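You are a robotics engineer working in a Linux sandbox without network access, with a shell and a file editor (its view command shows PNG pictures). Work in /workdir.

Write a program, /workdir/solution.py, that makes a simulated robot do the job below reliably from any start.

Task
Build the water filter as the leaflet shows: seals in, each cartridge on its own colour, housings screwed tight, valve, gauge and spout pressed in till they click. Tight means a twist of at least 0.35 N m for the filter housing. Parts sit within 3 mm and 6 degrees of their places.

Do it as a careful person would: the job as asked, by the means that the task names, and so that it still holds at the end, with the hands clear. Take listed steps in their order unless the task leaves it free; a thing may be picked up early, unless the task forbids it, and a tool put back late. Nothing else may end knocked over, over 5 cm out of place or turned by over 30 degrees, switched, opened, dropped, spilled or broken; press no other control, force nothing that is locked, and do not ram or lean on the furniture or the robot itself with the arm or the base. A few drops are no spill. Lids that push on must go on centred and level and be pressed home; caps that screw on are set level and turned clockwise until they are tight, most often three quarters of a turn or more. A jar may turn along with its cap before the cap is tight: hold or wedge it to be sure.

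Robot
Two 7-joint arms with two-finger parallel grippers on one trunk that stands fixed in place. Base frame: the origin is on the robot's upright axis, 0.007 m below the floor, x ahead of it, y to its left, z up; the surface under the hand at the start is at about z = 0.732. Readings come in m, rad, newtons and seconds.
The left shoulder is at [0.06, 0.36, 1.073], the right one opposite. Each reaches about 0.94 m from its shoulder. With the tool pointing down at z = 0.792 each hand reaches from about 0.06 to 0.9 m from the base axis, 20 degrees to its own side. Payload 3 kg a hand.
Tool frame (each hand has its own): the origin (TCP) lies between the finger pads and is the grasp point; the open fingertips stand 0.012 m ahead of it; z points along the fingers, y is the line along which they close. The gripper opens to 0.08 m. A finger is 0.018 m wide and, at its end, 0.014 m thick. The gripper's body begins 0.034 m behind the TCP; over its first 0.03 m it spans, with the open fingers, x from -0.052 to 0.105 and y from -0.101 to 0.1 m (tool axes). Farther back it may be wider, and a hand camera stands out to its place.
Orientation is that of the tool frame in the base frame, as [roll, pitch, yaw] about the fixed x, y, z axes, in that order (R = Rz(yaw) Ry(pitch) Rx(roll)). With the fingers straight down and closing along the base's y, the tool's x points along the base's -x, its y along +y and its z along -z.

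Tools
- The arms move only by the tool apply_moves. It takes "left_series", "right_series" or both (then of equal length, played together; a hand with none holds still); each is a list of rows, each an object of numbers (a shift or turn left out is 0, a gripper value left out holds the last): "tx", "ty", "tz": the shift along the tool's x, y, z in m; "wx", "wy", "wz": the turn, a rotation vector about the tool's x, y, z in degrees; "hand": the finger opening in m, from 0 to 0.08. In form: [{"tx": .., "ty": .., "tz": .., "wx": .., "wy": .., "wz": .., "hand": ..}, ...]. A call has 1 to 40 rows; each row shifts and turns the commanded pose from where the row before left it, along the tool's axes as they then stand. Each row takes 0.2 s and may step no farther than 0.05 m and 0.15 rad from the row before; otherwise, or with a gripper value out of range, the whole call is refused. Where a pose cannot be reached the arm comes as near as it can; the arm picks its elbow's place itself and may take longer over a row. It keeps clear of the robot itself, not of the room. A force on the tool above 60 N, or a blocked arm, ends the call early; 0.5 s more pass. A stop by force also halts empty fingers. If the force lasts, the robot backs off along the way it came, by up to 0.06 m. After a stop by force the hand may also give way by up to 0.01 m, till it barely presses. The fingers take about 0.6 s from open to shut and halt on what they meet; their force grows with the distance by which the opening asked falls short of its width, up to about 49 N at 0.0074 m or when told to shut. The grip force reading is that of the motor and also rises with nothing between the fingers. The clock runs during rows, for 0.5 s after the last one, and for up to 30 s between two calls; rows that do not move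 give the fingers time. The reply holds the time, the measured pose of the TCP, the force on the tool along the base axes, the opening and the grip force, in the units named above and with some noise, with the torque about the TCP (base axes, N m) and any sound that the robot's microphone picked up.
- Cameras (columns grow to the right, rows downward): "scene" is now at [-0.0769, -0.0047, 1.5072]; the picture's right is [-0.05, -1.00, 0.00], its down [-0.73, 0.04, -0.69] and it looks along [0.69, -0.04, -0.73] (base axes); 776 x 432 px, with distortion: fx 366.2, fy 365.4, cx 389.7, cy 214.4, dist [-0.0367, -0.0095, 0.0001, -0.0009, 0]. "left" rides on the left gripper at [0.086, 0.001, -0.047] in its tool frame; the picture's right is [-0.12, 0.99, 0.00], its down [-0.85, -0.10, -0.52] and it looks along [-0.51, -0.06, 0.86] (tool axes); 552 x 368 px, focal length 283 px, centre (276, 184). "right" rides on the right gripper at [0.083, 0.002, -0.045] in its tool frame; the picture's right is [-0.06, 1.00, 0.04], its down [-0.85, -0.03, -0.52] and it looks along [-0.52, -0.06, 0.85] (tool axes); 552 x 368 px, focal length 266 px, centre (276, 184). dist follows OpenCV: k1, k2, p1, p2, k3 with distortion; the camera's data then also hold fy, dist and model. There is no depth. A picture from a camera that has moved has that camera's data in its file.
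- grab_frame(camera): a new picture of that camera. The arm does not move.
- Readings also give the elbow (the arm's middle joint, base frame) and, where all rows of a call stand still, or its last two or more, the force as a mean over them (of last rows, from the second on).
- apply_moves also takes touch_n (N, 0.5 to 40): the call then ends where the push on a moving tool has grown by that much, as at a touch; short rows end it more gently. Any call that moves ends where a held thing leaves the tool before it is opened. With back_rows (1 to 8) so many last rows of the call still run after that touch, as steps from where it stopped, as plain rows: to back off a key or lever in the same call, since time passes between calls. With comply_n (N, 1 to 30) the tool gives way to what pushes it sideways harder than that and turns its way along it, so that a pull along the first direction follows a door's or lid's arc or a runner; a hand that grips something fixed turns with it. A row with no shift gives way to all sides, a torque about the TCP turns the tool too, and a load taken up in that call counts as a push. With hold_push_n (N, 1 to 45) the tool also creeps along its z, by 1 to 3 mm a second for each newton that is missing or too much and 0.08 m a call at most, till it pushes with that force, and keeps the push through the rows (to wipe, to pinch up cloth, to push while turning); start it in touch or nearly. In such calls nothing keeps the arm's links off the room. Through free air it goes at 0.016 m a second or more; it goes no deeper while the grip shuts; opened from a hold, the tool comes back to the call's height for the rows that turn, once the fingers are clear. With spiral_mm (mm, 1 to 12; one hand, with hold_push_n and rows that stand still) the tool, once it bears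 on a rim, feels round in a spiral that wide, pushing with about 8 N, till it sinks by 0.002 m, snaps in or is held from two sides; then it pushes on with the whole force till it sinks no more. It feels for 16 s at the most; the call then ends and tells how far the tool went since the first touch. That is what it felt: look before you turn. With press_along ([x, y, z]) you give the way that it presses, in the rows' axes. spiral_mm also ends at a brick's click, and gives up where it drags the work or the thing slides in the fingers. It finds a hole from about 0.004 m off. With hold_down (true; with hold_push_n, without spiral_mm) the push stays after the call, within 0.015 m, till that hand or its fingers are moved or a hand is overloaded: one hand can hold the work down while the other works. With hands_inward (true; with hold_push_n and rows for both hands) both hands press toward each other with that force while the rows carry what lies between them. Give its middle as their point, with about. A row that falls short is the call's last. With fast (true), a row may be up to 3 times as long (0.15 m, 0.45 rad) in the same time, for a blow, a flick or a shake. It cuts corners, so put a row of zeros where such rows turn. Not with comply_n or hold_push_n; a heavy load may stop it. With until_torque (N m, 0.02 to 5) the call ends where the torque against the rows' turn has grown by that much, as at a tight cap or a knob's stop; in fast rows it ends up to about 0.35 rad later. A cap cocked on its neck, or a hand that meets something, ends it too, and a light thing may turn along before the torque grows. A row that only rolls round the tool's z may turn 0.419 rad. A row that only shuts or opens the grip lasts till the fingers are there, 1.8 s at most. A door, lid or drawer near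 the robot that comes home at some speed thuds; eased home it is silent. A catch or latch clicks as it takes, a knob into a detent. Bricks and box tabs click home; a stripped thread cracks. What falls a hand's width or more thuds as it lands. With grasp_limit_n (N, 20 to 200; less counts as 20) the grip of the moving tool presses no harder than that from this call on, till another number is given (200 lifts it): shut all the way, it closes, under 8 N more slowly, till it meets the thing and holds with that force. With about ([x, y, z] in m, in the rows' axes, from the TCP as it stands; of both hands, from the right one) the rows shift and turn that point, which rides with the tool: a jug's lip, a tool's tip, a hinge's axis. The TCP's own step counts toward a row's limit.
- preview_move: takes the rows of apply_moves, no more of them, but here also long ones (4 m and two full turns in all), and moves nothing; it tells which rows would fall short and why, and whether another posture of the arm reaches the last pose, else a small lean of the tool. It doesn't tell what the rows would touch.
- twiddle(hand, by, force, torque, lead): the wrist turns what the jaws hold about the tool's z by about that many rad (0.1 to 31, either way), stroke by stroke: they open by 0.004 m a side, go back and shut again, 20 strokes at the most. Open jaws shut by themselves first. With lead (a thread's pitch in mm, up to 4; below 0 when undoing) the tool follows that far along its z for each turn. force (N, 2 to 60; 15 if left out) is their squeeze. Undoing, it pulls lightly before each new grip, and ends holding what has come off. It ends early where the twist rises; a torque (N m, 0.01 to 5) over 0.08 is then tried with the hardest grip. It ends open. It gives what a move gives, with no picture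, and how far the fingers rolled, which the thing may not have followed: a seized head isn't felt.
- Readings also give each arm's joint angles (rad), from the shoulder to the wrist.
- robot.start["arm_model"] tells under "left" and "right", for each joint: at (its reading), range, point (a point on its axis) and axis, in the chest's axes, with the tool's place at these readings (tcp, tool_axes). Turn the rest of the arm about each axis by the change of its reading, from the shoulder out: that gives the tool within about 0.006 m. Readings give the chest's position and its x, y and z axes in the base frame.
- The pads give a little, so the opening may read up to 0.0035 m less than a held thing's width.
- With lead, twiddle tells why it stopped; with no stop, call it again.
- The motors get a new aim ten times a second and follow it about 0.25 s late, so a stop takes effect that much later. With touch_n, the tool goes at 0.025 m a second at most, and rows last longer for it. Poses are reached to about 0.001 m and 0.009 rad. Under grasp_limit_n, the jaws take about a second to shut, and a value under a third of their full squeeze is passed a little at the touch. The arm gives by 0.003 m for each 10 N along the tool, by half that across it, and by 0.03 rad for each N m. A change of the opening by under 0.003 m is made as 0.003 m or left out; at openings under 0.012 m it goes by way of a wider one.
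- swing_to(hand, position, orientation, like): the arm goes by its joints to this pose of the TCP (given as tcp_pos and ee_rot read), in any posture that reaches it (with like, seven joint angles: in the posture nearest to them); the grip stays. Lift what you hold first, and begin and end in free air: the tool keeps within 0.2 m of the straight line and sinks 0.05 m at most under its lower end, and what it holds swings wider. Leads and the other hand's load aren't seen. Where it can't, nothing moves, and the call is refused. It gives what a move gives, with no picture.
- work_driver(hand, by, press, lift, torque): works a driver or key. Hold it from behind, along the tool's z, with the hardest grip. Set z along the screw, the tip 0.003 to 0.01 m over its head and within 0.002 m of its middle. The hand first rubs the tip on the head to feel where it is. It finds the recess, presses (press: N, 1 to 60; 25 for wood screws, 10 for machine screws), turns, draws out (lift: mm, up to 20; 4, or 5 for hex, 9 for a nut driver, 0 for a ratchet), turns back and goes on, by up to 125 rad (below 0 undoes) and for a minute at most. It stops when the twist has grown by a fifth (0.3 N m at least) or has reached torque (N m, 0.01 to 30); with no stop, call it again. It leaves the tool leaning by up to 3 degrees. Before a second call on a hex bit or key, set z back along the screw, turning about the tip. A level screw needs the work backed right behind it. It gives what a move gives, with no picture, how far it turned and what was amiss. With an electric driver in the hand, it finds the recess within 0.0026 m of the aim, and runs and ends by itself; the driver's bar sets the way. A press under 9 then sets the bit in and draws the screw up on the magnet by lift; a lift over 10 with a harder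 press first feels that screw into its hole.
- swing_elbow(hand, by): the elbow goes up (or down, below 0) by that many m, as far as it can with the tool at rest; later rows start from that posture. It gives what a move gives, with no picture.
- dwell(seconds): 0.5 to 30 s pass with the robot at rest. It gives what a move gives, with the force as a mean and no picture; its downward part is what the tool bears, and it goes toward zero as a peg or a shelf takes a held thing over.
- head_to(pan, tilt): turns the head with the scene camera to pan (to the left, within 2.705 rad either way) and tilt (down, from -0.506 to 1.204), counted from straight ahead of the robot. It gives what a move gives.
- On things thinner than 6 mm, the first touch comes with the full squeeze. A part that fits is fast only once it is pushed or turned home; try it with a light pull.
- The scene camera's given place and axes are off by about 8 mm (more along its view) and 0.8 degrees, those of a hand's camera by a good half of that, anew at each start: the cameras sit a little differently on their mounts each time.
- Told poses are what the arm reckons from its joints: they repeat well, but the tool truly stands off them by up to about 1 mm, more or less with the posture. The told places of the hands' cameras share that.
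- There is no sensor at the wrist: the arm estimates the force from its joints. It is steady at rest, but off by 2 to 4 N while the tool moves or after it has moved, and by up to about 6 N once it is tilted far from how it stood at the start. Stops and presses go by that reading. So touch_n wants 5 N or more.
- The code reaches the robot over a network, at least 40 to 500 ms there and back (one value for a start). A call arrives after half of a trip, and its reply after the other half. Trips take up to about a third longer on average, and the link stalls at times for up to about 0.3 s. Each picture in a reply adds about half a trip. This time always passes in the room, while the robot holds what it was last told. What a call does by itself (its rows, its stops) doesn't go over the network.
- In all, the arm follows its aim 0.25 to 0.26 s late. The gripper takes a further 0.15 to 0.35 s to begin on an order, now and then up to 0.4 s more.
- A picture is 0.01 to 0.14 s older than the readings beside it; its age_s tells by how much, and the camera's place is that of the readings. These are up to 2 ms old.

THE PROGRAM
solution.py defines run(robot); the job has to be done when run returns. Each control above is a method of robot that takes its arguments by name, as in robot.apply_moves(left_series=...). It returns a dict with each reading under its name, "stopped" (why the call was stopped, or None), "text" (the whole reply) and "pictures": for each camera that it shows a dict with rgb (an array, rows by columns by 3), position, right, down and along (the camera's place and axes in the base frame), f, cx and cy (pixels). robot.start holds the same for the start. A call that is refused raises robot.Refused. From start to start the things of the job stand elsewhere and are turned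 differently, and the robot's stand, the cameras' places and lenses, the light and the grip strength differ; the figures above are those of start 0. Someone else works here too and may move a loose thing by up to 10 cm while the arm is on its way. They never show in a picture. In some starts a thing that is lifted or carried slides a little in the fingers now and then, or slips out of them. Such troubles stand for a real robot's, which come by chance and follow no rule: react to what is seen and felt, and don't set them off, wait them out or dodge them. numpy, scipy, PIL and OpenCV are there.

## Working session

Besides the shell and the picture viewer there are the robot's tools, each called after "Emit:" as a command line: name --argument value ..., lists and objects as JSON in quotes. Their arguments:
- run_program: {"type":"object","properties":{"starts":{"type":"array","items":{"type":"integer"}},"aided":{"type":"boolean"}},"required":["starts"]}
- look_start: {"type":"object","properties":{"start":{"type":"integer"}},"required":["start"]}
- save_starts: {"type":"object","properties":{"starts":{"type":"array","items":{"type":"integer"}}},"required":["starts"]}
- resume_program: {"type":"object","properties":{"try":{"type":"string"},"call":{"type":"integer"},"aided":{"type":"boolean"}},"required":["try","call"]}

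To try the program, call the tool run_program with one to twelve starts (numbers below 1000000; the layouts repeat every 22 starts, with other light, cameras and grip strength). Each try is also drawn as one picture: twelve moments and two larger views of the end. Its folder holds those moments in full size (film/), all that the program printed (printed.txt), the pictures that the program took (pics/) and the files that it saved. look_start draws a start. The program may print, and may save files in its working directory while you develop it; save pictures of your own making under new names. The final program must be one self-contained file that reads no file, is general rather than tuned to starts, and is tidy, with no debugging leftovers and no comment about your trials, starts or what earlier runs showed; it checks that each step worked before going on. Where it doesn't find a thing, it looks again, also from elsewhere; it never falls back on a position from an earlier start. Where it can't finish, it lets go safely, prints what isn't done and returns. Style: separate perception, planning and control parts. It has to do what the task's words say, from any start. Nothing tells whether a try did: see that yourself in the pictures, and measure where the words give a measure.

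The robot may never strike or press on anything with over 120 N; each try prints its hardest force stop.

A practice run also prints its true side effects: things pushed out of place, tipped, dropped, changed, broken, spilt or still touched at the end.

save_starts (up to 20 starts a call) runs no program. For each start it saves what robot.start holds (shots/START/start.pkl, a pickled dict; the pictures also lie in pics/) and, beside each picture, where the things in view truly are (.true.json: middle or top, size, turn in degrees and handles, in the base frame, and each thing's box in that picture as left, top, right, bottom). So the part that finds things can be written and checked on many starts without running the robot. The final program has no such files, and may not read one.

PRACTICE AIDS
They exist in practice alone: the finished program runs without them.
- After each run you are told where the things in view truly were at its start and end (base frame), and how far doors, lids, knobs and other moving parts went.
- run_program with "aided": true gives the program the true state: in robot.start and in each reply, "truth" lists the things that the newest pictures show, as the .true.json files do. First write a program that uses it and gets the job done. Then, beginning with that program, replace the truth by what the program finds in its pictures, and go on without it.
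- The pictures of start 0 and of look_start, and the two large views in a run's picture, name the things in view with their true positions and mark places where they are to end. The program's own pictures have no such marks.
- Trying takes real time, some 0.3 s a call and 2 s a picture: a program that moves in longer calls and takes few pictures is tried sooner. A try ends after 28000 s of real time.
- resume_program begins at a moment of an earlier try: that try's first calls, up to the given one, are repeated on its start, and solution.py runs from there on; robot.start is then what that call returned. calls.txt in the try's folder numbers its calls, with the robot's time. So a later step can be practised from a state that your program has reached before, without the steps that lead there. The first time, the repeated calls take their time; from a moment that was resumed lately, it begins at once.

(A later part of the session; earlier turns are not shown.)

```bash
cd /workdir && ls -la . src dev runs && cat src/a_geom.py
```

```text
.:
total 40
drwxr-xr-x  8 agent agent 4096 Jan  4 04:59 .
drwxr-xr-x 22 root  root  4096 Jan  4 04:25 ..
drwxr-xr-x  3 agent agent 4096 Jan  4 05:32 dev
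drwxr-xr-x  2 agent agent 4096 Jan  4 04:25 pics
drwxr-xr-x 13 agent agent 4096 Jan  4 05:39 runs
drwxr-xr-x 24 agent agent 4096 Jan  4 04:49 shots
-rw-r--r--  1 agent agent 1675 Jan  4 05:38 solution.py
drwxr-xr-x  3 agent agent 4096 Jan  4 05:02 src
drwxr-xr-x  3 agent agent 4096 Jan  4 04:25 start0

dev:
total 12696
drwxr-xr-x 3 agent agent    4096 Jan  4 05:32 .
drwxr-xr-x 8 agent agent    4096 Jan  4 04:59 ..
drwxr-xr-x 2 agent agent    4096 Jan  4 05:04 __pycache__
-rw-r--r-- 1 agent agent 1492906 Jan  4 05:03 a.png
-rw-r--r-- 1 agent agent 1132280 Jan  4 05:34 b.png
-rw-r--r-- 1 agent agent     293 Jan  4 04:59 cams0.pkl
-rw-r--r-- 1 agent agent    1519 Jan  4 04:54 kin0.py
-rw-r--r-- 1 agent agent     511 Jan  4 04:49 layouts.py
-rw-r--r-- 1 agent agent 2914544 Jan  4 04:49 m0.png
-rw-r--r-- 1 agent agent 2828450 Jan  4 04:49 m1.png
-rw-r--r-- 1 agent agent 2716154 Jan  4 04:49 m2.png
-rw-r--r-- 1 agent agent    1226 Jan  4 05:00 m2.py
-rw-r--r-- 1 agent agent 1826855 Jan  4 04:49 m3.png
-rw-r--r-- 1 agent agent    1128 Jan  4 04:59 m_base.py
-rw-r--r-- 1 agent agent    2989 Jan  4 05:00 m_parts.py
-rw-r--r-- 1 agent agent    5470 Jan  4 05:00 meas.py
-rw-r--r-- 1 agent agent     482 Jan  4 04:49 mont.py
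-rw-r--r-- 1 agent agent     690 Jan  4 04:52 show.py
-rw-r--r-- 1 agent agent    2872 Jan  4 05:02 st11.pkl
-rw-r--r-- 1 agent agent    2872 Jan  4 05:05 st18.pkl
-rw-r--r-- 1 agent agent    2906 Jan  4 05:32 st18b.pkl
-rw-r--r-- 1 agent agent    6119 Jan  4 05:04 xlib.py

runs:
total 52
drwxr-xr-x 13 agent agent 4096 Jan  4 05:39 .
drwxr-xr-x  8 agent agent 4096 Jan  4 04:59 ..
drwxr-xr-x  3 agent agent 4096 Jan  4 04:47 002_start1
drwxr-xr-x  4 agent agent 4096 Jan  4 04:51 004_start0
drwxr-xr-x  4 agent agent 4096 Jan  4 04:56 005_start0
drwxr-xr-x  4 agent agent 4096 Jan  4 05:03 006_start11
drwxr-xr-x  4 agent agent 4096 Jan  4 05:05 007_start18
drwxr-xr-x  4 agent agent 4096 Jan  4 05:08 008_start18
drwxr-xr-x  4 agent agent 4096 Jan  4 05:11 009_start18
drwxr-xr-x  4 agent agent 4096 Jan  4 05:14 010_start18
drwxr-xr-x  4 agent agent 4096 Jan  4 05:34 011_start18
drwxr-xr-x  4 agent agent 4096 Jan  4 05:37 012_start18
drwxr-xr-x  4 agent agent 4096 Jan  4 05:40 013_start18

src:
total 20
drwxr-xr-x 3 agent agent 4096 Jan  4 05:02 .
drwxr-xr-x 8 agent agent 4096 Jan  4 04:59 ..
drwxr-xr-x 2 agent agent 4096 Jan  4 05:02 __pycache__
-rw-r--r-- 1 agent agent 7798 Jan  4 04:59 a_geom.py
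"""Builds the water filter: seals, cartridges, housings, then valve, gauge and spout.

The file has four parts: geometry and models, perception, planning and control.
Lengths are in metres and angles in radians unless a name says otherwise. A pose is a 4 x 4 matrix.
"""
import itertools
from dataclasses import dataclass, field

import cv2
import numpy as np
from scipy import ndimage
from scipy.spatial.transform import Rotation

# ======================================================================================
# Geometry
# ======================================================================================

EX, EY, EZ = np.eye(3)
DEG = np.pi / 180
HANDS = ("left", "right")


def unit(v):
    v = np.asarray(v, float)
    return v / np.maximum(np.linalg.norm(v, axis=-1, keepdims=True), 1e-12)


def wrap(angle):
    return (angle + np.pi) % (2 * np.pi) - np.pi


def other(hand):
    return HANDS[1 - HANDS.index(hand)]


def rotation(vector):
    return Rotation.from_rotvec(vector).as_matrix()


def rotvec(matrix):
    return Rotation.from_matrix(matrix).as_rotvec()


def pose(position=(0, 0, 0), axes=None):
    result = np.eye(4)
    result[:3, 3] = position
    if axes is not None:
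        result[:3, :3] = axes
    return result


def turned(vector):
    return pose(axes=rotation(vector))


def flat_pose(x, y, z, yaw=0.0):
    return pose((x, y, z), rotation(yaw * EZ))


def shifted(frame, offset):
    return pose(offset) @ frame


def inverse(frame):
    return np.linalg.inv(frame)


def apply(frame, points):
    return np.asarray(points) @ frame[:3, :3].T + frame[:3, 3]


def axes_from(z, y):
    """Right-handed axes with the given z, and a y as near to the given one as can be."""
    z = unit(z)
    y = unit(y - np.dot(y, z) * z)
    return np.column_stack([np.cross(y, z), y, z])


def axes_along(z):
    return axes_from(z, EY if abs(unit(z)[1]) < 0.9 else EX)


def heading(angle):
    return np.array([np.cos(angle), np.sin(angle), 0.0])


def bearing(vector):
    return np.arctan2(vector[1], vector[0])


def angle_between(a, b):
    return np.arccos(np.clip(np.dot(unit(a), unit(b)), -1, 1))


def blend(a, b, share):
    """The pose that lies the given share of the way from a to b."""
    axes = rotation(share * rotvec(b[:3, :3] @ a[:3, :3].T)) @ a[:3, :3]
    return pose(a[:3, 3] + share * (b[:3, 3] - a[:3, 3]), axes)


def gap(a, b):
    """Distance and angle between two poses."""
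    return np.linalg.norm(a[:3, 3] - b[:3, 3]), np.linalg.norm(rotvec(a[:3, :3].T @ b[:3, :3]))


def slab(origin, direction, half):
    """Ray parameters at which rays enter and leave the space between -half and half."""
    direction = np.where(np.abs(direction) < 1e-12, 1e-12, direction)
    a, b = (-half - origin) / direction, (half - origin) / direction
    return np.minimum(a, b), np.maximum(a, b)


def pipe(origin, direction, radius):
    """Ray parameters at which rays enter and leave an endless cylinder round z."""
    a = np.maximum((direction[..., :2] ** 2).sum(-1), 1e-12)
    b = (origin[..., :2] * direction[..., :2]).sum(-1)
    root = b * b - a * ((origin[..., :2] ** 2).sum(-1) - radius ** 2)
    span = np.sqrt(np.maximum(root, 0))
    return np.where(root > 0, (-b - span) / a, np.inf), np.where(root > 0, (-b + span) / a, -np.inf)


class Solid:
    """A simple body with its own frame; a body with no colour is clear."""

    def __init__(self, frame, colour):
        self.frame, self.local, self.colour = frame, inverse(frame), colour

    def first_hit(self, origin, direction, shrink=0.0):
        """Ray parameter of the first hit, or infinity."""
        return self.hit(apply(self.local, origin), direction @ self.local[:3, :3].T, shrink)

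    def distance(self, points):
        return self.local_distance(apply(self.local, points))

    def contour(self, eye, step):
        """Points and tangents of the edges and outlines that may show from the eye."""
        points, tangents = self.local_contour(apply(self.local, eye), step)
        return apply(self.frame, points), tangents @ self.frame[:3, :3].T


class Cylinder(Solid):
    def __init__(self, start, end, radius, colour, bore=0.0, rims=(-1, 1)):
        start, end = np.asarray(start, float), np.asarray(end, float)
        super().__init__(pose((start + end) / 2, axes_along(end - start)), colour)
        self.half, self.radius, self.bore, self.rims = np.linalg.norm(end - start) / 2, radius, bore, rims
        self.reach = np.hypot(self.half, radius)

    def hit(self, origin, direction, shrink):
        near, far = pipe(origin, direction, self.radius - shrink)
        low, high = slab(origin[..., 2], direction[..., 2], self.half - shrink)
        near, far = np.maximum(np.maximum(near, low), 0), np.minimum(far, high)
        if self.bore:
            enter, leave = pipe(origin, direction, self.bore + shrink)
            near = np.where((enter <= near) & (near < leave), leave, near)
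        return np.where(near < far, near, np.inf)

    def local_distance(self, points):
        out = np.hypot(points[..., 0], points[..., 1])
        radial = np.maximum(out - self.radius, self.bore - out) if self.bore else out - self.radius
        axial = np.abs(points[..., 2]) - self.half
        return np.hypot(np.maximum(radial, 0), np.maximum(axial, 0)) + np.minimum(np.maximum(radial, axial), 0)

    def local_contour(self, eye, step):
        points, tangents = [np.zeros((0, 3))], [np.zeros((0, 3))]
        for radius in filter(None, (self.radius, self.bore)):
            angles = np.linspace(0, 2 * np.pi, max(10, int(2 * np.pi * radius / step)), endpoint=False)
            cos, sin = np.cos(angles), np.sin(angles)
            for side in self.rims:
                points.append(np.column_stack([radius * cos, radius * sin, np.full_like(cos, side * self.half)]))
                tangents.append(np.column_stack([-sin, cos, 0 * cos]))
        out = np.hypot(eye[0], eye[1])
        if out > self.radius:
            count = max(1, int(2 * self.half / step))
            heights = (np.arange(count) + 0.5) / count * 2 * self.half - self.half
            for side in (-1, 1):
                edge = self.radius * heading(bearing(eye) + side * np.arccos(self.radius / out))
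                points.append(edge + heights[:, None] * EZ)
                tangents.append(np.tile(EZ, (count, 1)))
        return np.vstack(points), np.vstack(tangents)


class Box(Solid):
    def __init__(self, low, high, colour, frame=np.eye(4)):
        low, high = np.asarray(low, float), np.asarray(high, float)
        super().__init__(frame @ pose((low + high) / 2), colour)
        self.half = np.abs(high - low) / 2
        self.reach = np.linalg.norm(self.half)

    def hit(self, origin, direction, shrink):
        near, far = slab(origin, direction, self.half - shrink)
        near, far = np.maximum(near.max(-1), 0), far.min(-1)
        return np.where(near < far, near, np.inf)

    def local_distance(self, points):
        out = np.abs(points) - self.half
        return np.linalg.norm(np.maximum(out, 0), axis=-1) + np.minimum(out.max(-1), 0)

    def local_contour(self, eye, step):
        points, tangents = [], []
        for axis in range(3):
            count = max(1, int(2 * self.half[axis] / step))
            along = ((np.arange(count) + 0.5) / count * 2 - 1)[:, None] * np.eye(3)[axis]
            for a, b in itertools.product((-1, 1), repeat=2):
                corner = a * np.eye(3)[(axis + 1) % 3] + b * np.eye(3)[(axis + 2) % 3]
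                points.append((corner + along) * self.half)
                tangents.append(np.tile(np.eye(3)[axis], (count, 1)))
        return np.vstack(points), np.vstack(tangents)


def upright(z0, z1, radius, colour, at=(0, 0), **options):
    return Cylinder((*at, z0), (*at, z1), radius, colour, **options)
```

```bash
cd /workdir && cat dev/meas.py dev/kin0.py dev/xlib.py dev/show.py dev/layouts.py; head -60 runs/013_start18/printed.txt
```

```text
import sys,pickle; sys.path.insert(0,'/workdir/src'); sys.path.insert(0,'/workdir/dev')
from a_geom import *
from scipy.optimize import least_squares
np.set_printoptions(precision=4,suppress=True,linewidth=150)
class V:
    def __init__(s,f):
        r=pickle.load(open(f,'rb')); s.h=list(r['pictures'])[0]; c=r['pictures'][s.h]; s.rgb=c['rgb']; s.r=r
        s.T0=pose(c['position'],Rotation.from_matrix(np.array([c['right'],c['down'],c['along']]).T).as_matrix()); s.f=c['f']; s.c=np.array([c['cx'],c['cy']])
        s.img=cv2.GaussianBlur(np.sqrt(s.rgb.astype(np.float32)/255),(0,0),0.6); s.set(np.zeros(6))
    def set(s,d): s.T=s.T0@pose(d[:3],rotation(d[3:6])); s.Ti=inverse(s.T)
    def proj(s,P):
        q=apply(s.Ti,P); return s.f*q[...,:2]/q[...,2:]+s.c-0.5
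    def ray(s,u): return unit(np.array([*((np.array(u)+0.5-s.c)/s.f),1]))@s.T[:3,:3].T
def contour(model,T,v,step):
    eye=apply(inverse(T),v.T[:3,3]); PT=[m.contour(eye,step) for m in model]
    P=np.vstack([p for p,t in PT]); Tn=np.vstack([t for p,t in PT]); idx=np.concatenate([np.full(len(p),i) for i,(p,t) in enumerate(PT)])
    vis=np.ones(len(P),bool)
    for m in model:
        if m.colour is not None: vis&=m.first_hit(P,eye-P,0.0003)>1
    return P,Tn,vis,idx
def measure(v,P,Tn,R):
    u=v.proj(P); t=unit(v.proj(P+1e-3*Tn)-u); n=t[:,::-1]*[1,-1]
    s=np.arange(-R-1,R+1.01,0.5); prof=0
    for k in(-1,0,1):
        g=(u[:,None]+s[None,:,None]*n[:,None]+k*t[:,None]).astype(np.float32); prof=prof+cv2.remap(v.img,g[...,0],g[...,1],cv2.INTER_LINEAR)/3
    G=np.linalg.norm(prof[:,2:]-prof[:,:-2],axis=2); s=s[1:-1]
    pk=(G[:,1:-1]>=G[:,2:])&(G[:,1:-1]>=G[:,:-2]); sc=pk*G[:,1:-1]*np.exp(-0.5*(s[1:-1]/(0.7*R))**2); i=sc.argmax(1)+1; r=np.arange(len(u))
    a,b,c=G[r,i-1],G[r,i],G[r,i+1]; off=s[i]+0.5*np.clip(0.5*(a-c)/np.minimum(a-2*b+c,-1e-9),-1,1)
    w=np.clip(b/0.06,0,1)*(sc.max(1)>0)*(u[:,0]>4)*(u[:,0]<548)*(u[:,1]>4)*(u[:,1]<290)
    return u+off[:,None]*n,n,w
def fit(build,x0,sig,views,cams,freecam=False,Rs=(6,4,3,2,2,1.5),step=0.003):
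    x=np.array(x0,float); x0=x.copy(); sig=np.array(sig,float); nx=len(x)
    def unpack(z):
        if freecam:
            for k,h in enumerate(HANDS): cams[h]=z[nx+6*k:nx+6*k+6]
        for v in views: v.set(cams[v.h])
    z=np.r_[x,cams['left'],cams['right']] if freecam else x; z0=np.r_[x0,np.zeros(12)][:len(z)]; sg=np.r_[sig,[.005]*3,[.008]*3,[.005]*3,[.008]*3][:len(z)]
    for R in Rs:
        unpack(z); model,T=build(z[:nx]); obs=[]
        cnt=[]
        for v in views:
            P,Tn,vis,idx=contour(model,T,v,step); m,n,w=measure(v,apply(T,P),Tn@T[:3,:3].T,R); obs.append((m,n,w*vis))
        def res(zz):
            unpack(zz); model,T=build(zz[:nx]); out=[]
            for v,(m,n,w) in zip(views,obs):
                eye=apply(inverse(T),v.T[:3,3]); P=np.vstack([a.contour(eye,step)[0] for a in model])
                if len(P)!=len(m): return None
                out.append(((v.proj(apply(T,P))-m)*n).sum(1))
            return np.concatenate(out)
        W=np.concatenate([o[2] for o in obs]); r0=res(z); J=[]
        for k in range(len(z)):
            for e in (1e-6,-1e-6):
                r=res(z+e*np.eye(len(z))[k])
                if r is not None: break
            J.append((r-r0)/e)
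        J=np.array(J).T; d=np.zeros(len(z))
        for it in range(8):
            r=r0+J@d; w=W/(1+(r/(0.25*R))**2)
            d=np.linalg.solve(J.T@(J*w[:,None])+np.diag(1/sg**2),-J.T@(w*r0)-(z-z0)/sg**2)
        z=z+d
    unpack(z); print('rms',np.sqrt((w*r*r).sum()/w.sum()).round(3),'n',w.sum().round(),'of',(W>0).sum()); return z[:nx]
def draw(items,v,sc=3,pad=15,step=0.003):
    im=cv2.resize(v.rgb[...,::-1],None,fx=sc,fy=sc,interpolation=cv2.INTER_CUBIC); U=[]
    for model,T in items:
        P,Tn,vis,idx=contour(model,T,v,step); u=(v.proj(apply(T,P[vis]))+0.5)*sc-0.5; U.append(u)
        for p in u: cv2.circle(im,(int(round(p[0])),int(round(p[1]))),1,(0,255,0),-1)
    U=np.vstack(U); lo=np.maximum(U.min(0)-pad*sc,0).astype(int); hi=(U.max(0)+pad*sc).astype(int)
    return im[lo[1]:hi[1],lo[0]:hi[0]]
def sheet(ims,f,W=1600):
    rows=[];cur=[];w=0
    for im in ims:
        if im.size==0: continue
        im=im[:,:W]
        if w+im.shape[1]>W: rows.append(cur);cur=[];w=0
        cur.append(im);w+=im.shape[1]
    rows.append(cur); out=[]
    for r in rows:
        H=max(i.shape[0] for i in r); a=np.hstack([np.pad(i,((0,H-i.shape[0]),(0,0),(0,0))) for i in r]); out.append(np.pad(a,((0,0),(0,W-a.shape[1]),(0,0))))
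    cv2.imwrite(f,np.vstack(out))
def tri(obs):
    A=0;b=0
    for v,u in obs:
        d=v.ray(u); M=np.eye(3)-np.outer(d,d); A=A+M; b=b+M@v.T[:3,3]
    return np.linalg.solve(A,b)
def ortho(v,o,ex,ey,xr,yr,s=8,grid=10):
    xs=np.arange(xr[0]*s,xr[1]*s)/s; ys=np.arange(yr[1]*s,yr[0]*s,-1)/s; Xg,Yg=np.meshgrid(xs,ys)
    u=v.proj(np.array(o)+1e-3*(Xg[...,None]*np.array(ex)+Yg[...,None]*np.array(ey))).astype(np.float32)
    im=cv2.remap(np.ascontiguousarray(v.rgb[...,::-1]),u[...,0],u[...,1],cv2.INTER_CUBIC); im=(255*(im/255)**0.75).astype(np.uint8); ov=im.copy()
    for x in range(int(np.ceil(xr[0]/grid))*grid,xr[1],grid):
        c=int((x-xr[0])*s); cv2.line(ov,(c,0),(c,9999),(0,255,255),1); cv2.putText(im,str(x),(c+2,12),0,.4,(0,255,255))
    for y in range(int(np.ceil(yr[0]/grid))*grid,yr[1],grid):
        c=int((yr[1]-y)*s); cv2.line(ov,(0,c),(9999,c),(0,255,255),1); cv2.putText(im,str(y),(2,c-2),0,.4,(0,255,255))
    return cv2.addWeighted(im,.75,ov,.25,0)
import numpy as np
from scipy.spatial.transform import Rotation as Rot
def rodr(a,q):
    K=np.array([[0,-a[2],a[1]],[a[2],0,-a[0]],[-a[1],a[0],0]])
    return np.eye(3)+np.sin(q)[...,None,None]*K+(1-np.cos(q))[...,None,None]*(K@K)
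class Arm:
    def __init__(s,start,h):
        m=start['arm_model'][h]; C=np.array(start['chest axes']).T; c=np.array(start['chest position'])
        s.at=np.array(m['at']); s.lim=np.array(m['range']); s.pt=np.array(m['point'])@C.T+c
        s.ax=np.array(m['axis'])@C.T; s.ax/=np.linalg.norm(s.ax,axis=1)[:,None]
        s.p=C@m['tcp']+c; s.R=Rot.from_matrix(C@np.array(m['tool_axes']).T).as_matrix()
    def fk(s,q):
        q=np.atleast_2d(q); n=len(q); R=np.tile(np.eye(3),(n,1,1)); t=np.zeros((n,3)); P=[];A=[]
        for j in range(7):
            P.append(R@s.pt[j]+t); A.append(R@s.ax[j]); R=R@rodr(s.ax[j],q[:,j]-s.at[j]); t=P[-1]-R@s.pt[j]
        return R@s.p+t,R@s.R,np.stack(P,1),np.stack(A,1)
    def ik(s,p,R,q0,it=60):
        q=np.atleast_2d(q0).astype(float).copy()
        for i in range(it):
            x,Q,P,A=s.fk(q); e=np.hstack([p-x,0.3*Rot.from_matrix(R@Q.transpose(0,2,1)).as_rotvec()])
            J=np.concatenate([np.cross(A,x[:,None]-P),0.3*A],2).transpose(0,2,1)
            d=(J.transpose(0,2,1)@np.linalg.solve(J@J.transpose(0,2,1)+(1e-5+0.05*(e**2).sum(1))[:,None,None]*np.eye(6),e[...,None]))[...,0]
            q=np.clip(q+d/np.maximum(1,np.abs(d).max(1,keepdims=True)/0.4),s.lim[:,0]+.02,s.lim[:,1]-.02)
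        return q,np.linalg.norm(e,axis=1)
import numpy as np, pickle, time, os
from scipy.spatial.transform import Rotation as Rot
def pose(r,h): return np.array(r[h+'_tcp_pos']), Rot.from_euler('xyz',r[h+'_ee_rot']).as_matrix()
def rows_to(p0,R0,p1,R1,step=0.045,ang=0.14):
    rv=Rot.from_matrix(R0.T@R1).as_rotvec()
    n=int(max(1,np.ceil(np.linalg.norm(p1-p0)/step),np.ceil(np.linalg.norm(rv)/ang)))
    rows=[];R=R0
    for i in range(n):
        t=R.T@(p1-p0)/n; w=np.degrees(rv/n)
        rows.append(dict(tx=t[0],ty=t[1],tz=t[2],wx=w[0],wy=w[1],wz=w[2])); R=R@Rot.from_rotvec(rv/n).as_matrix()
    return [{k:float(v) for k,v in r.items()} for r in rows]
def down(yaw=0,pitch=0):
    return Rot.from_euler('z',yaw,degrees=True).as_matrix()@Rot.from_euler('y',-pitch,degrees=True).as_matrix()@np.diag([-1.,1,-1])
class X:
    def __init__(s,robot):
        s.r=robot; s.last=robot.start; s.n=0
        s.cam={}
        for h in('left','right'):
            if h in robot.start['pictures']:
                p,R=pose(robot.start,h); c=robot.start['pictures'][h]
                s.cam[h]=(R.T@(c['position']-p),R.T@np.array([c['right'],c['down'],c['along']]).T)
    def go(s,h,p,R=None,step=0.045,quiet=False,**kw):
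        p0,R0=pose(s.last,h)
        if R is None: R=R0
        rows=rows_to(p0,R0,np.array(p,float),R,step)
        while rows:
            t=time.time()
            s.last=s.r.apply_moves(**{h+'_series':rows[:40]},**kw); rows=rows[40:]
        q,Q=pose(s.last,h)
        if not quiet: print(h,'at',q,'err mm',np.round((q-p)*1e3,1),'deg',np.round(np.degrees(Rot.from_matrix(Q@R.T).as_rotvec()),2),'stop',s.last['stopped'],'F',s.last[h+'_contact_force'],'q',s.last[h+'_joint angles'],list(s.last['pictures']),round(time.time()-t,1))
        return s.last
    def grip(s,h,w,**kw):
        s.last=s.r.apply_moves(**{h+'_series':[{'hand':w}]},**kw); print('grip',w,s.last[h+'_width'],s.last[h+'_grip_force']); return s.last
    def view(s,h,target,dist,R,name):
        cp,cR=s.cam[h]
        cpos=np.array(target)-dist*(R@cR[:,2])
        s.go(h,cpos-R@cp,R); return s.snap(h,name)
    def snap(s,h,name):
        r=s.r.grab_frame(camera=h); 
        pickle.dump(r,open(name+'.pkl','wb')); return r
import sys; sys.path.insert(0,'/workdir/src')
import meas as M
from kin0 import Arm
from a_geom import *
from a_geom import pose as mkpose
def pose(r,h): return np.array(r[h+'_tcp_pos']), Rot.from_euler('xyz',r[h+'_ee_rot']).as_matrix()
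BASE=[Box((-.135,-.064,0.003),(.135,.064,.025),1)]
for k in(-1,0,1): BASE+=[upright(.025,.041,.036,1,(k*.086,.022),bore=.0293,rims=(1,)),upright(.025,.047,.006,1,(k*.086,.022))]
for x_ in(-.115,-.043,.115): BASE+=[upright(.025,.043,.0105,1,(x_,-.044),bore=.005)]
class Y(X):
    def __init__(s,robot):
        super().__init__(robot); s.arms=None
        if 'arm_model' in robot.start: s.arms={h:Arm(robot.start,h) for h in HANDS}
        else:
            st=pickle.load(open('/workdir/shots/11/start.pkl','rb')); s.arms={h:Arm(st,h) for h in HANDS}
    def swing(s,h,p,R,q0=None):
        q0=np.array(s.last[h+'_joint angles']) if q0 is None else np.array(q0)
        q,e=s.arms[h].ik(np.array(p),R,q0); q=q[0]
        if e[0]>1e-3: print('IK err',e)
        s.last=s.r.swing_to(hand=h,position=[float(v) for v in p],orientation=[float(v) for v in Rot.from_matrix(R).as_euler('xyz')],like=[float(v) for v in q])
        if s.last['stopped']: print('swing stopped',s.last['stopped'])
    def look(s,h,target,dist,R,name):
        cp,cR=s.cam[h]; s.swing(h,np.array(target)-dist*(R@cR[:,2])-R@cp,R); s.snap(h,name); return M.V(name+'.pkl')
    def truth(s,name,r=None):
        return [t for t in (r or s.last).get('truth',[]) if name in t['name']]
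    def tr(s,name):
        print('   truth',[(t['name'],t['centre'],t['yaw'],t['tilt'],t['size']) for t in s.truth(name)])
    def mv(s,h,rows,**kw):
        s.last=s.r.apply_moves(**{h+'_series':rows},**kw); s.tell(h); return s.last
    def tell(s,h):
        r=s.last; extra=[l for l in r['text'].split('\n') if not l.startswith(('t:','left_','right_','chest','head pan','left joints','right joints'))]
        print(' ',h,r[h+'_tcp_pos'],'F',r[h+'_contact_force'],'T',r[h+'_ft_torque'],'w',r[h+'_width'],r[h+'_grip_force'],extra)
    def fitbase(s,h,t):
        c=np.array(t['centre']); vs=[s.look(h,c,.26,down(y,p),'b%s%d'%(h[0],i)) for i,(y,p) in enumerate([(-70,-5),(0,5),(70,-5)])]
        s.cams=getattr(s,'cams',{'left':np.zeros(6),'right':np.zeros(6)})
        x=M.fit(lambda p:(BASE,flat_pose(*p)),[c[0],c[1],c[2]-.025,t['yaw']*DEG],[.002,.002,.002,.02],vs,s.cams,True,Rs=(10,8,6,4,3,2,2),step=.00313)
        print('base',x,np.degrees(x[3]),t['centre'],s.cams); return flat_pose(*x)
class Z(Y):
    def __init__(s,robot):
        super().__init__(robot); s.cmd={h:pose(robot.start,h) for h in HANDS}
    def swing(s,h,p,R,q0=None):
        super().swing(h,p,R,q0); s.cmd[h]=pose(s.last,h) if s.last['stopped'] else (np.array(p,float),R)
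    def go(s,h,p,R=None,step=0.045,hand=None,**kw):
        p0,R0=s.cmd[h]; R=R0 if R is None else R; p=np.array(p,float)
        rows=rows_to(p0,R0,p,R,step)
        if hand is not None: rows[0]['hand']=hand
        while rows:
            s.last=s.r.apply_moves(**{h+'_series':rows[:40]},**kw); rows=rows[40:]
            if s.last['stopped']: break
        q,Q=pose(s.last,h); s.cmd[h]=(q,Q) if s.last['stopped'] or kw else (p,R)
        if s.last['stopped'] or kw or np.linalg.norm(q-p)>0.0012: print('  go err',np.round((q-p)*1e3,1),end=''); s.tell(h)
    def mv(s,h,rows,**kw):
        super().mv(h,rows,**kw)
        if kw or any(k!='hand' for r in rows for k in r): s.cmd[h]=pose(s.last,h)
    def snap(s,h,name):
        r=super().snap(h,name); s.last=dict(s.last,truth=r.get('truth',[])); return r
    def rel(s,h,name,label=''):
        p,R=pose(s.last,h); ts=s.truth(name)
        if not ts: print('  none'); return
        t=min(ts,key=lambda t:np.linalg.norm(t['centre']-p))
        print('  ',label,name,'in tool mm',np.round(R.T@(t['centre']-p)*1e3,1),'at',t['centre'],'tilt',t['tilt'],'yaw',t['yaw'],t['size'],'w',s.last[h+'_width'],s.last[h+'_grip_force'],'F',s.last[h+'_contact_force'])
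import sys,pickle,numpy as np,cv2
def load(f):
    if f.endswith('.pkl'):
        r=pickle.load(open(f,'rb')); return np.ascontiguousarray(list(r['pictures'].values())[0]['rgb'][...,::-1])
    return cv2.imread(f)
if __name__=='__main__':
    out=sys.argv[1]; sc=float(sys.argv[2]); nc=int(sys.argv[3]); fs=sys.argv[4:]
    ims=[]
    for f in fs:
        im=load(f); im=cv2.resize(im,(int(552*sc),int(368*sc)),interpolation=cv2.INTER_CUBIC if sc>1 else cv2.INTER_AREA)
        cv2.putText(im,f.split('/')[-1][:-4],(4,14),0,0.5,(0,255,255),1); ims.append(im)
    while len(ims)%nc: ims.append(ims[0]*0)
    cv2.imwrite(out,np.vstack([np.hstack(ims[i:i+nc]) for i in range(0,len(ims),nc)]))
import json,glob,pickle
for s in range(22):
    things={}
    for c in ('scene','left','right'):
        for t in json.load(open(f'shots/{s}/pics/000_{c}.true.json'))['things']:
            things[(t['name'],tuple(t['centre']))]=t
    print('== start',s)
    line=[]
    for (n,c),t in sorted(things.items()):
        if 'cup' in n: continue
        line.append(f"{n.split()[-1][:5] if 'cartr' not in n else n[:3]}({c[0]:.2f},{c[1]:.2f},{c[2]:.3f} y{t['yaw']:.0f} t{t['tilt']})")
    print('  '+' '.join(line))
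down [0.4897, 0.184, 0.7603] F [1.6, 2.5, 3.2] T [-0.27, 0.11, -0.03] w 0.08 base [0.484, 0.163, 0.741] -17.0 0 q [0.246, 0.449, 0.106, 2.466, -0.208, 0.236, 0.246] 
shut [0.4885, 0.1836, 0.7595] F [-0.5, -0.1, 1.5] T [0.47, 0.03, 0.0] w 0.072 base [0.482, 0.163, 0.741] -17.0 0 q [0.246, 0.449, 0.106, 2.468, -0.208, 0.237, 0.244] 
  go err [-0.8  1.1 -1.3]drag [0.4892, 0.1799, 0.7591] F [-0.5, 2.9, -0.1] T [-0.19, 0.03, 0.2] w 0.072 base [0.483, 0.159, 0.741] -18.0 0 q [0.253, 0.454, 0.106, 2.461, -0.208, 0.241, 0.251] 
  go err [-0.3  0.7 -1.7]drag [0.4897, 0.1745, 0.7587] F [-2.6, 4.8, 1.7] T [-0.78, 0.46, -0.16] w 0.0718 base [0.483, 0.154, 0.741] -18.0 0 q [0.264, 0.457, 0.108, 2.452, -0.206, 0.243, 0.26] 
  go err [-0.3  0.5 -2.2]drag [0.4897, 0.1643, 0.7582] F [1.4, 4.5, 0.1] T [-0.39, 0.07, 0.1] w 0.072 base [0.483, 0.144, 0.741] -18.0 0 q [0.288, 0.464, 0.105, 2.438, -0.209, 0.25, 0.283] 
  go err [-0.3 -0.3 -2.7]drag [0.4897, 0.1335, 0.7577] F [2.2, 3.3, -5.9] T [-0.01, 0.12, 0.04] w 0.072 base [0.482, 0.113, 0.741] -19.0 0 q [0.354, 0.487, 0.099, 2.393, -0.211, 0.274, 0.346] 
  go err [ 0.5 -0.6 -2.8]turn [0.4905, 0.1332, 0.7576] F [2.7, 4.6, -6.0] T [-0.25, 0.14, 0.12] w 0.072 base [0.48, 0.115, 0.741] -28.0 0 q [0.321, 0.489, 0.126, 2.389, -0.262, 0.276, 0.215] 
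  go err [-0.1 -0.  -2.6]turn [0.4899, 0.1338, 0.7578] F [0.6, 3.0, 0.2] T [-0.32, 0.3, 0.39] w 0.072 base [0.474, 0.119, 0.741] -46.0 0 q [0.239, 0.496, 0.19, 2.389, -0.36, 0.278, -0.063] 
  go err [-0.1 -0.2 -2.7]turn [0.4899, 0.1336, 0.7577] F [0.6, 1.3, -5.7] T [0.05, -0.16, 0.22] w 0.0718 base [0.47, 0.123, 0.741] -62.0 0 q [0.161, 0.506, 0.253, 2.384, -0.454, 0.29, -0.346] 
  go err [ 0.4  0.2 -4.7]lift [0.4904, 0.134, 0.7577] F [-2.0, 2.1, 0.6] T [-0.44, 0.44, -0.13] w 0.0718 base [0.471, 0.124, 0.741] -63.0 0 q [0.161, 0.506, 0.251, 2.384, -0.456, 0.286, -0.346] 
  go err [ 0.6  0.3 -4.9]lift [0.4906, 0.1341, 0.7595] F [2.1, 1.8, -7.9] T [-0.05, 0.03, -0.06] w 0.0715 base [0.471, 0.124, 0.743] -62.0 0 q [0.161, 0.501, 0.251, 2.386, -0.456, 0.288, -0.346] 
  go err [ 0.3  0.8 -1.6]lift [0.4903, 0.1346, 0.7668] F [-0.2, 2.9, -13.0] T [-0.09, -0.17, 0.01] w 0.0715 base [0.471, 0.124, 0.75] -62.0 0 q [0.145, 0.478, 0.269, 2.395, -0.443, 0.304, -0.356] 
lift [0.4903, 0.1337, 0.7765] F [2.7, 2.1, -15.3] T [0.04, -0.07, 0.04] w 0.0715 base [0.471, 0.124, 0.76] -62.0 0 q [0.122, 0.454, 0.298, 2.4, -0.417, 0.33, -0.379] 
lift [0.4905, 0.134, 0.8008] F [3.0, 2.6, -15.3] T [-0.15, -0.07, 0.02] w 0.0715 base [0.471, 0.124, 0.784] -62.0 0 q [0.08, 0.387, 0.351, 2.419, -0.367, 0.377, -0.417] 
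airturn [0.4903, 0.1333, 0.8007] F [1.2, 2.6, -15.9] T [0.0, 0.12, 0.09] w 0.0715 base [0.486, 0.112, 0.784] -13.0 0 q [0.262, 0.368, 0.194, 2.424, -0.199, 0.365, 0.325] 
set [0.4902, 0.1336, 0.7609] F [2.6, 0.7, -13.5] T [0.16, 0.27, 0.01] w 0.0715 base [0.486, 0.112, 0.744] -13.0 0 q [0.307, 0.48, 0.138, 2.396, -0.241, 0.281, 0.365] 
open [0.4907, 0.1334, 0.761] F [2.2, 2.2, 2.4] T [-0.25, 0.14, 0.04] w 0.08 base [0.486, 0.112, 0.741] -13.0 0 q [0.305, 0.48, 0.14, 2.396, -0.239, 0.276, 0.363] 
wall down [0.483, 0.1012, 0.7593] F [1.2, 0.9, 2.8] T [-0.18, 0.13, 0.2] w 0.0184 base [0.486, 0.112, 0.741] -13.0 0 q [0.353, 0.503, 0.155, 2.361, -0.257, 0.293, 0.506] 
shut [0.4836, 0.1016, 0.7603] F [1.7, 2.9, 1.3] T [-0.34, 0.06, 0.15] w 0.0074 base [0.486, 0.112, 0.741] -13.0 0 q [0.354, 0.499, 0.154, 2.361, -0.255, 0.293, 0.51] 
  go err [-0.1  2.7  0.7]drag [0.4835, 0.0993, 0.7601] F [-0.1, 11.4, 5.6] T [-0.33, -0.27, 0.22] w 0.0074 base [0.486, 0.11, 0.741] -13.0 0 q [0.358, 0.501, 0.155, 2.356, -0.253, 0.298, 0.513] 
  go err [-0.2  1.7 -0.4]drag [0.4834, 0.0833, 0.759] F [2.4, 6.4, 1.1] T [-0.22, 0.22, -0.01] w 0.0074 base [0.485, 0.094, 0.741] -13.0 0 q [0.386, 0.517, 0.155, 2.328, -0.253, 0.312, 0.536] 
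  go err [-0.5  1.9 -1.2]drag [0.4831, 0.0535, 0.7582] F [1.5, 8.1, 3.0] T [-0.14, 0.04, 0.13] w 0.0074 base [0.485, 0.064, 0.741] -14.0 0 q [0.433, 0.546, 0.161, 2.269, -0.246, 0.342, 0.578] 
  go err [-0.5  0.2 -1.4]turn [0.4831, 0.0518, 0.758] F [0.3, 2.6, 1.1] T [-0.11, 0.07, 0.62] w 0.0085 base [0.486, 0.061, 0.741] -21.0 0 q [0.386, 0.555, 0.204, 2.26, -0.305, 0.356, 0.389] 
  go err [-0.3 -0.2 -1.3]turn [0.4833, 0.0514, 0.7581] F [-1.4, 2.1, 0.3] T [-0.04, -0.03, 0.53] w 0.0087 base [0.49, 0.059, 0.741] -36.0 0 q [0.314, 0.565, 0.265, 2.251, -0.398, 0.372, 0.105] 
  go err [ 0.  -0.1 -1.3]turn [0.4836, 0.0515, 0.7581] F [1.8, 2.7, 3.1] T [-0.07, 0.29, 0.57] w 0.0085 base [0.493, 0.055, 0.741] -55.0 0 q [0.25, 0.578, 0.321, 2.244, -0.489, 0.387, -0.175] 
  go err [-0.6  0.2 -4.6]lift [0.483, 0.0518, 0.7588] F [0.5, 3.4, -8.2] T [-0.39, 0.33, 0.05] w 0.0074 base [0.493, 0.054, 0.742] -63.0 0 q [0.237, 0.578, 0.332, 2.246, -0.483, 0.393, -0.197] 
lift [0.4833, 0.0514, 0.7755] F [0.4, 1.8, -13.7] T [-0.29, 0.2, 0.1] w 0.0071 base [0.494, 0.054, 0.758] -63.0 0 q [0.216, 0.534, 0.36, 2.264, -0.459, 0.414, -0.213] 
lift [0.4837, 0.0512, 0.8001] F [2.3, 3.5, -14.3] T [-0.37, 0.35, 0.01] w 0.0071 base [0.494, 0.053, 0.783] -63.0 0 q [0.185, 0.473, 0.4, 2.283, -0.417, 0.454, -0.244] 
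set [0.4834, 0.0516, 0.7601] F [2.7, 1.7, -12.4] T [-0.2, 0.35, 0.11] w 0.0071 base [0.494, 0.054, 0.743] -63.0 0 q [0.241, 0.572, 0.328, 2.251, -0.485, 0.382, -0.194] 
end [0.4833, 0.051, 0.9103] F [1.7, 2.9, 1.3] T [-0.28, 0.12, 0.06] w 0.0182 base [0.494, 0.053, 0.741] -63.0 0 q [0.065, 0.204, 0.56, 2.307, -0.173, 0.667, -0.415] 
```

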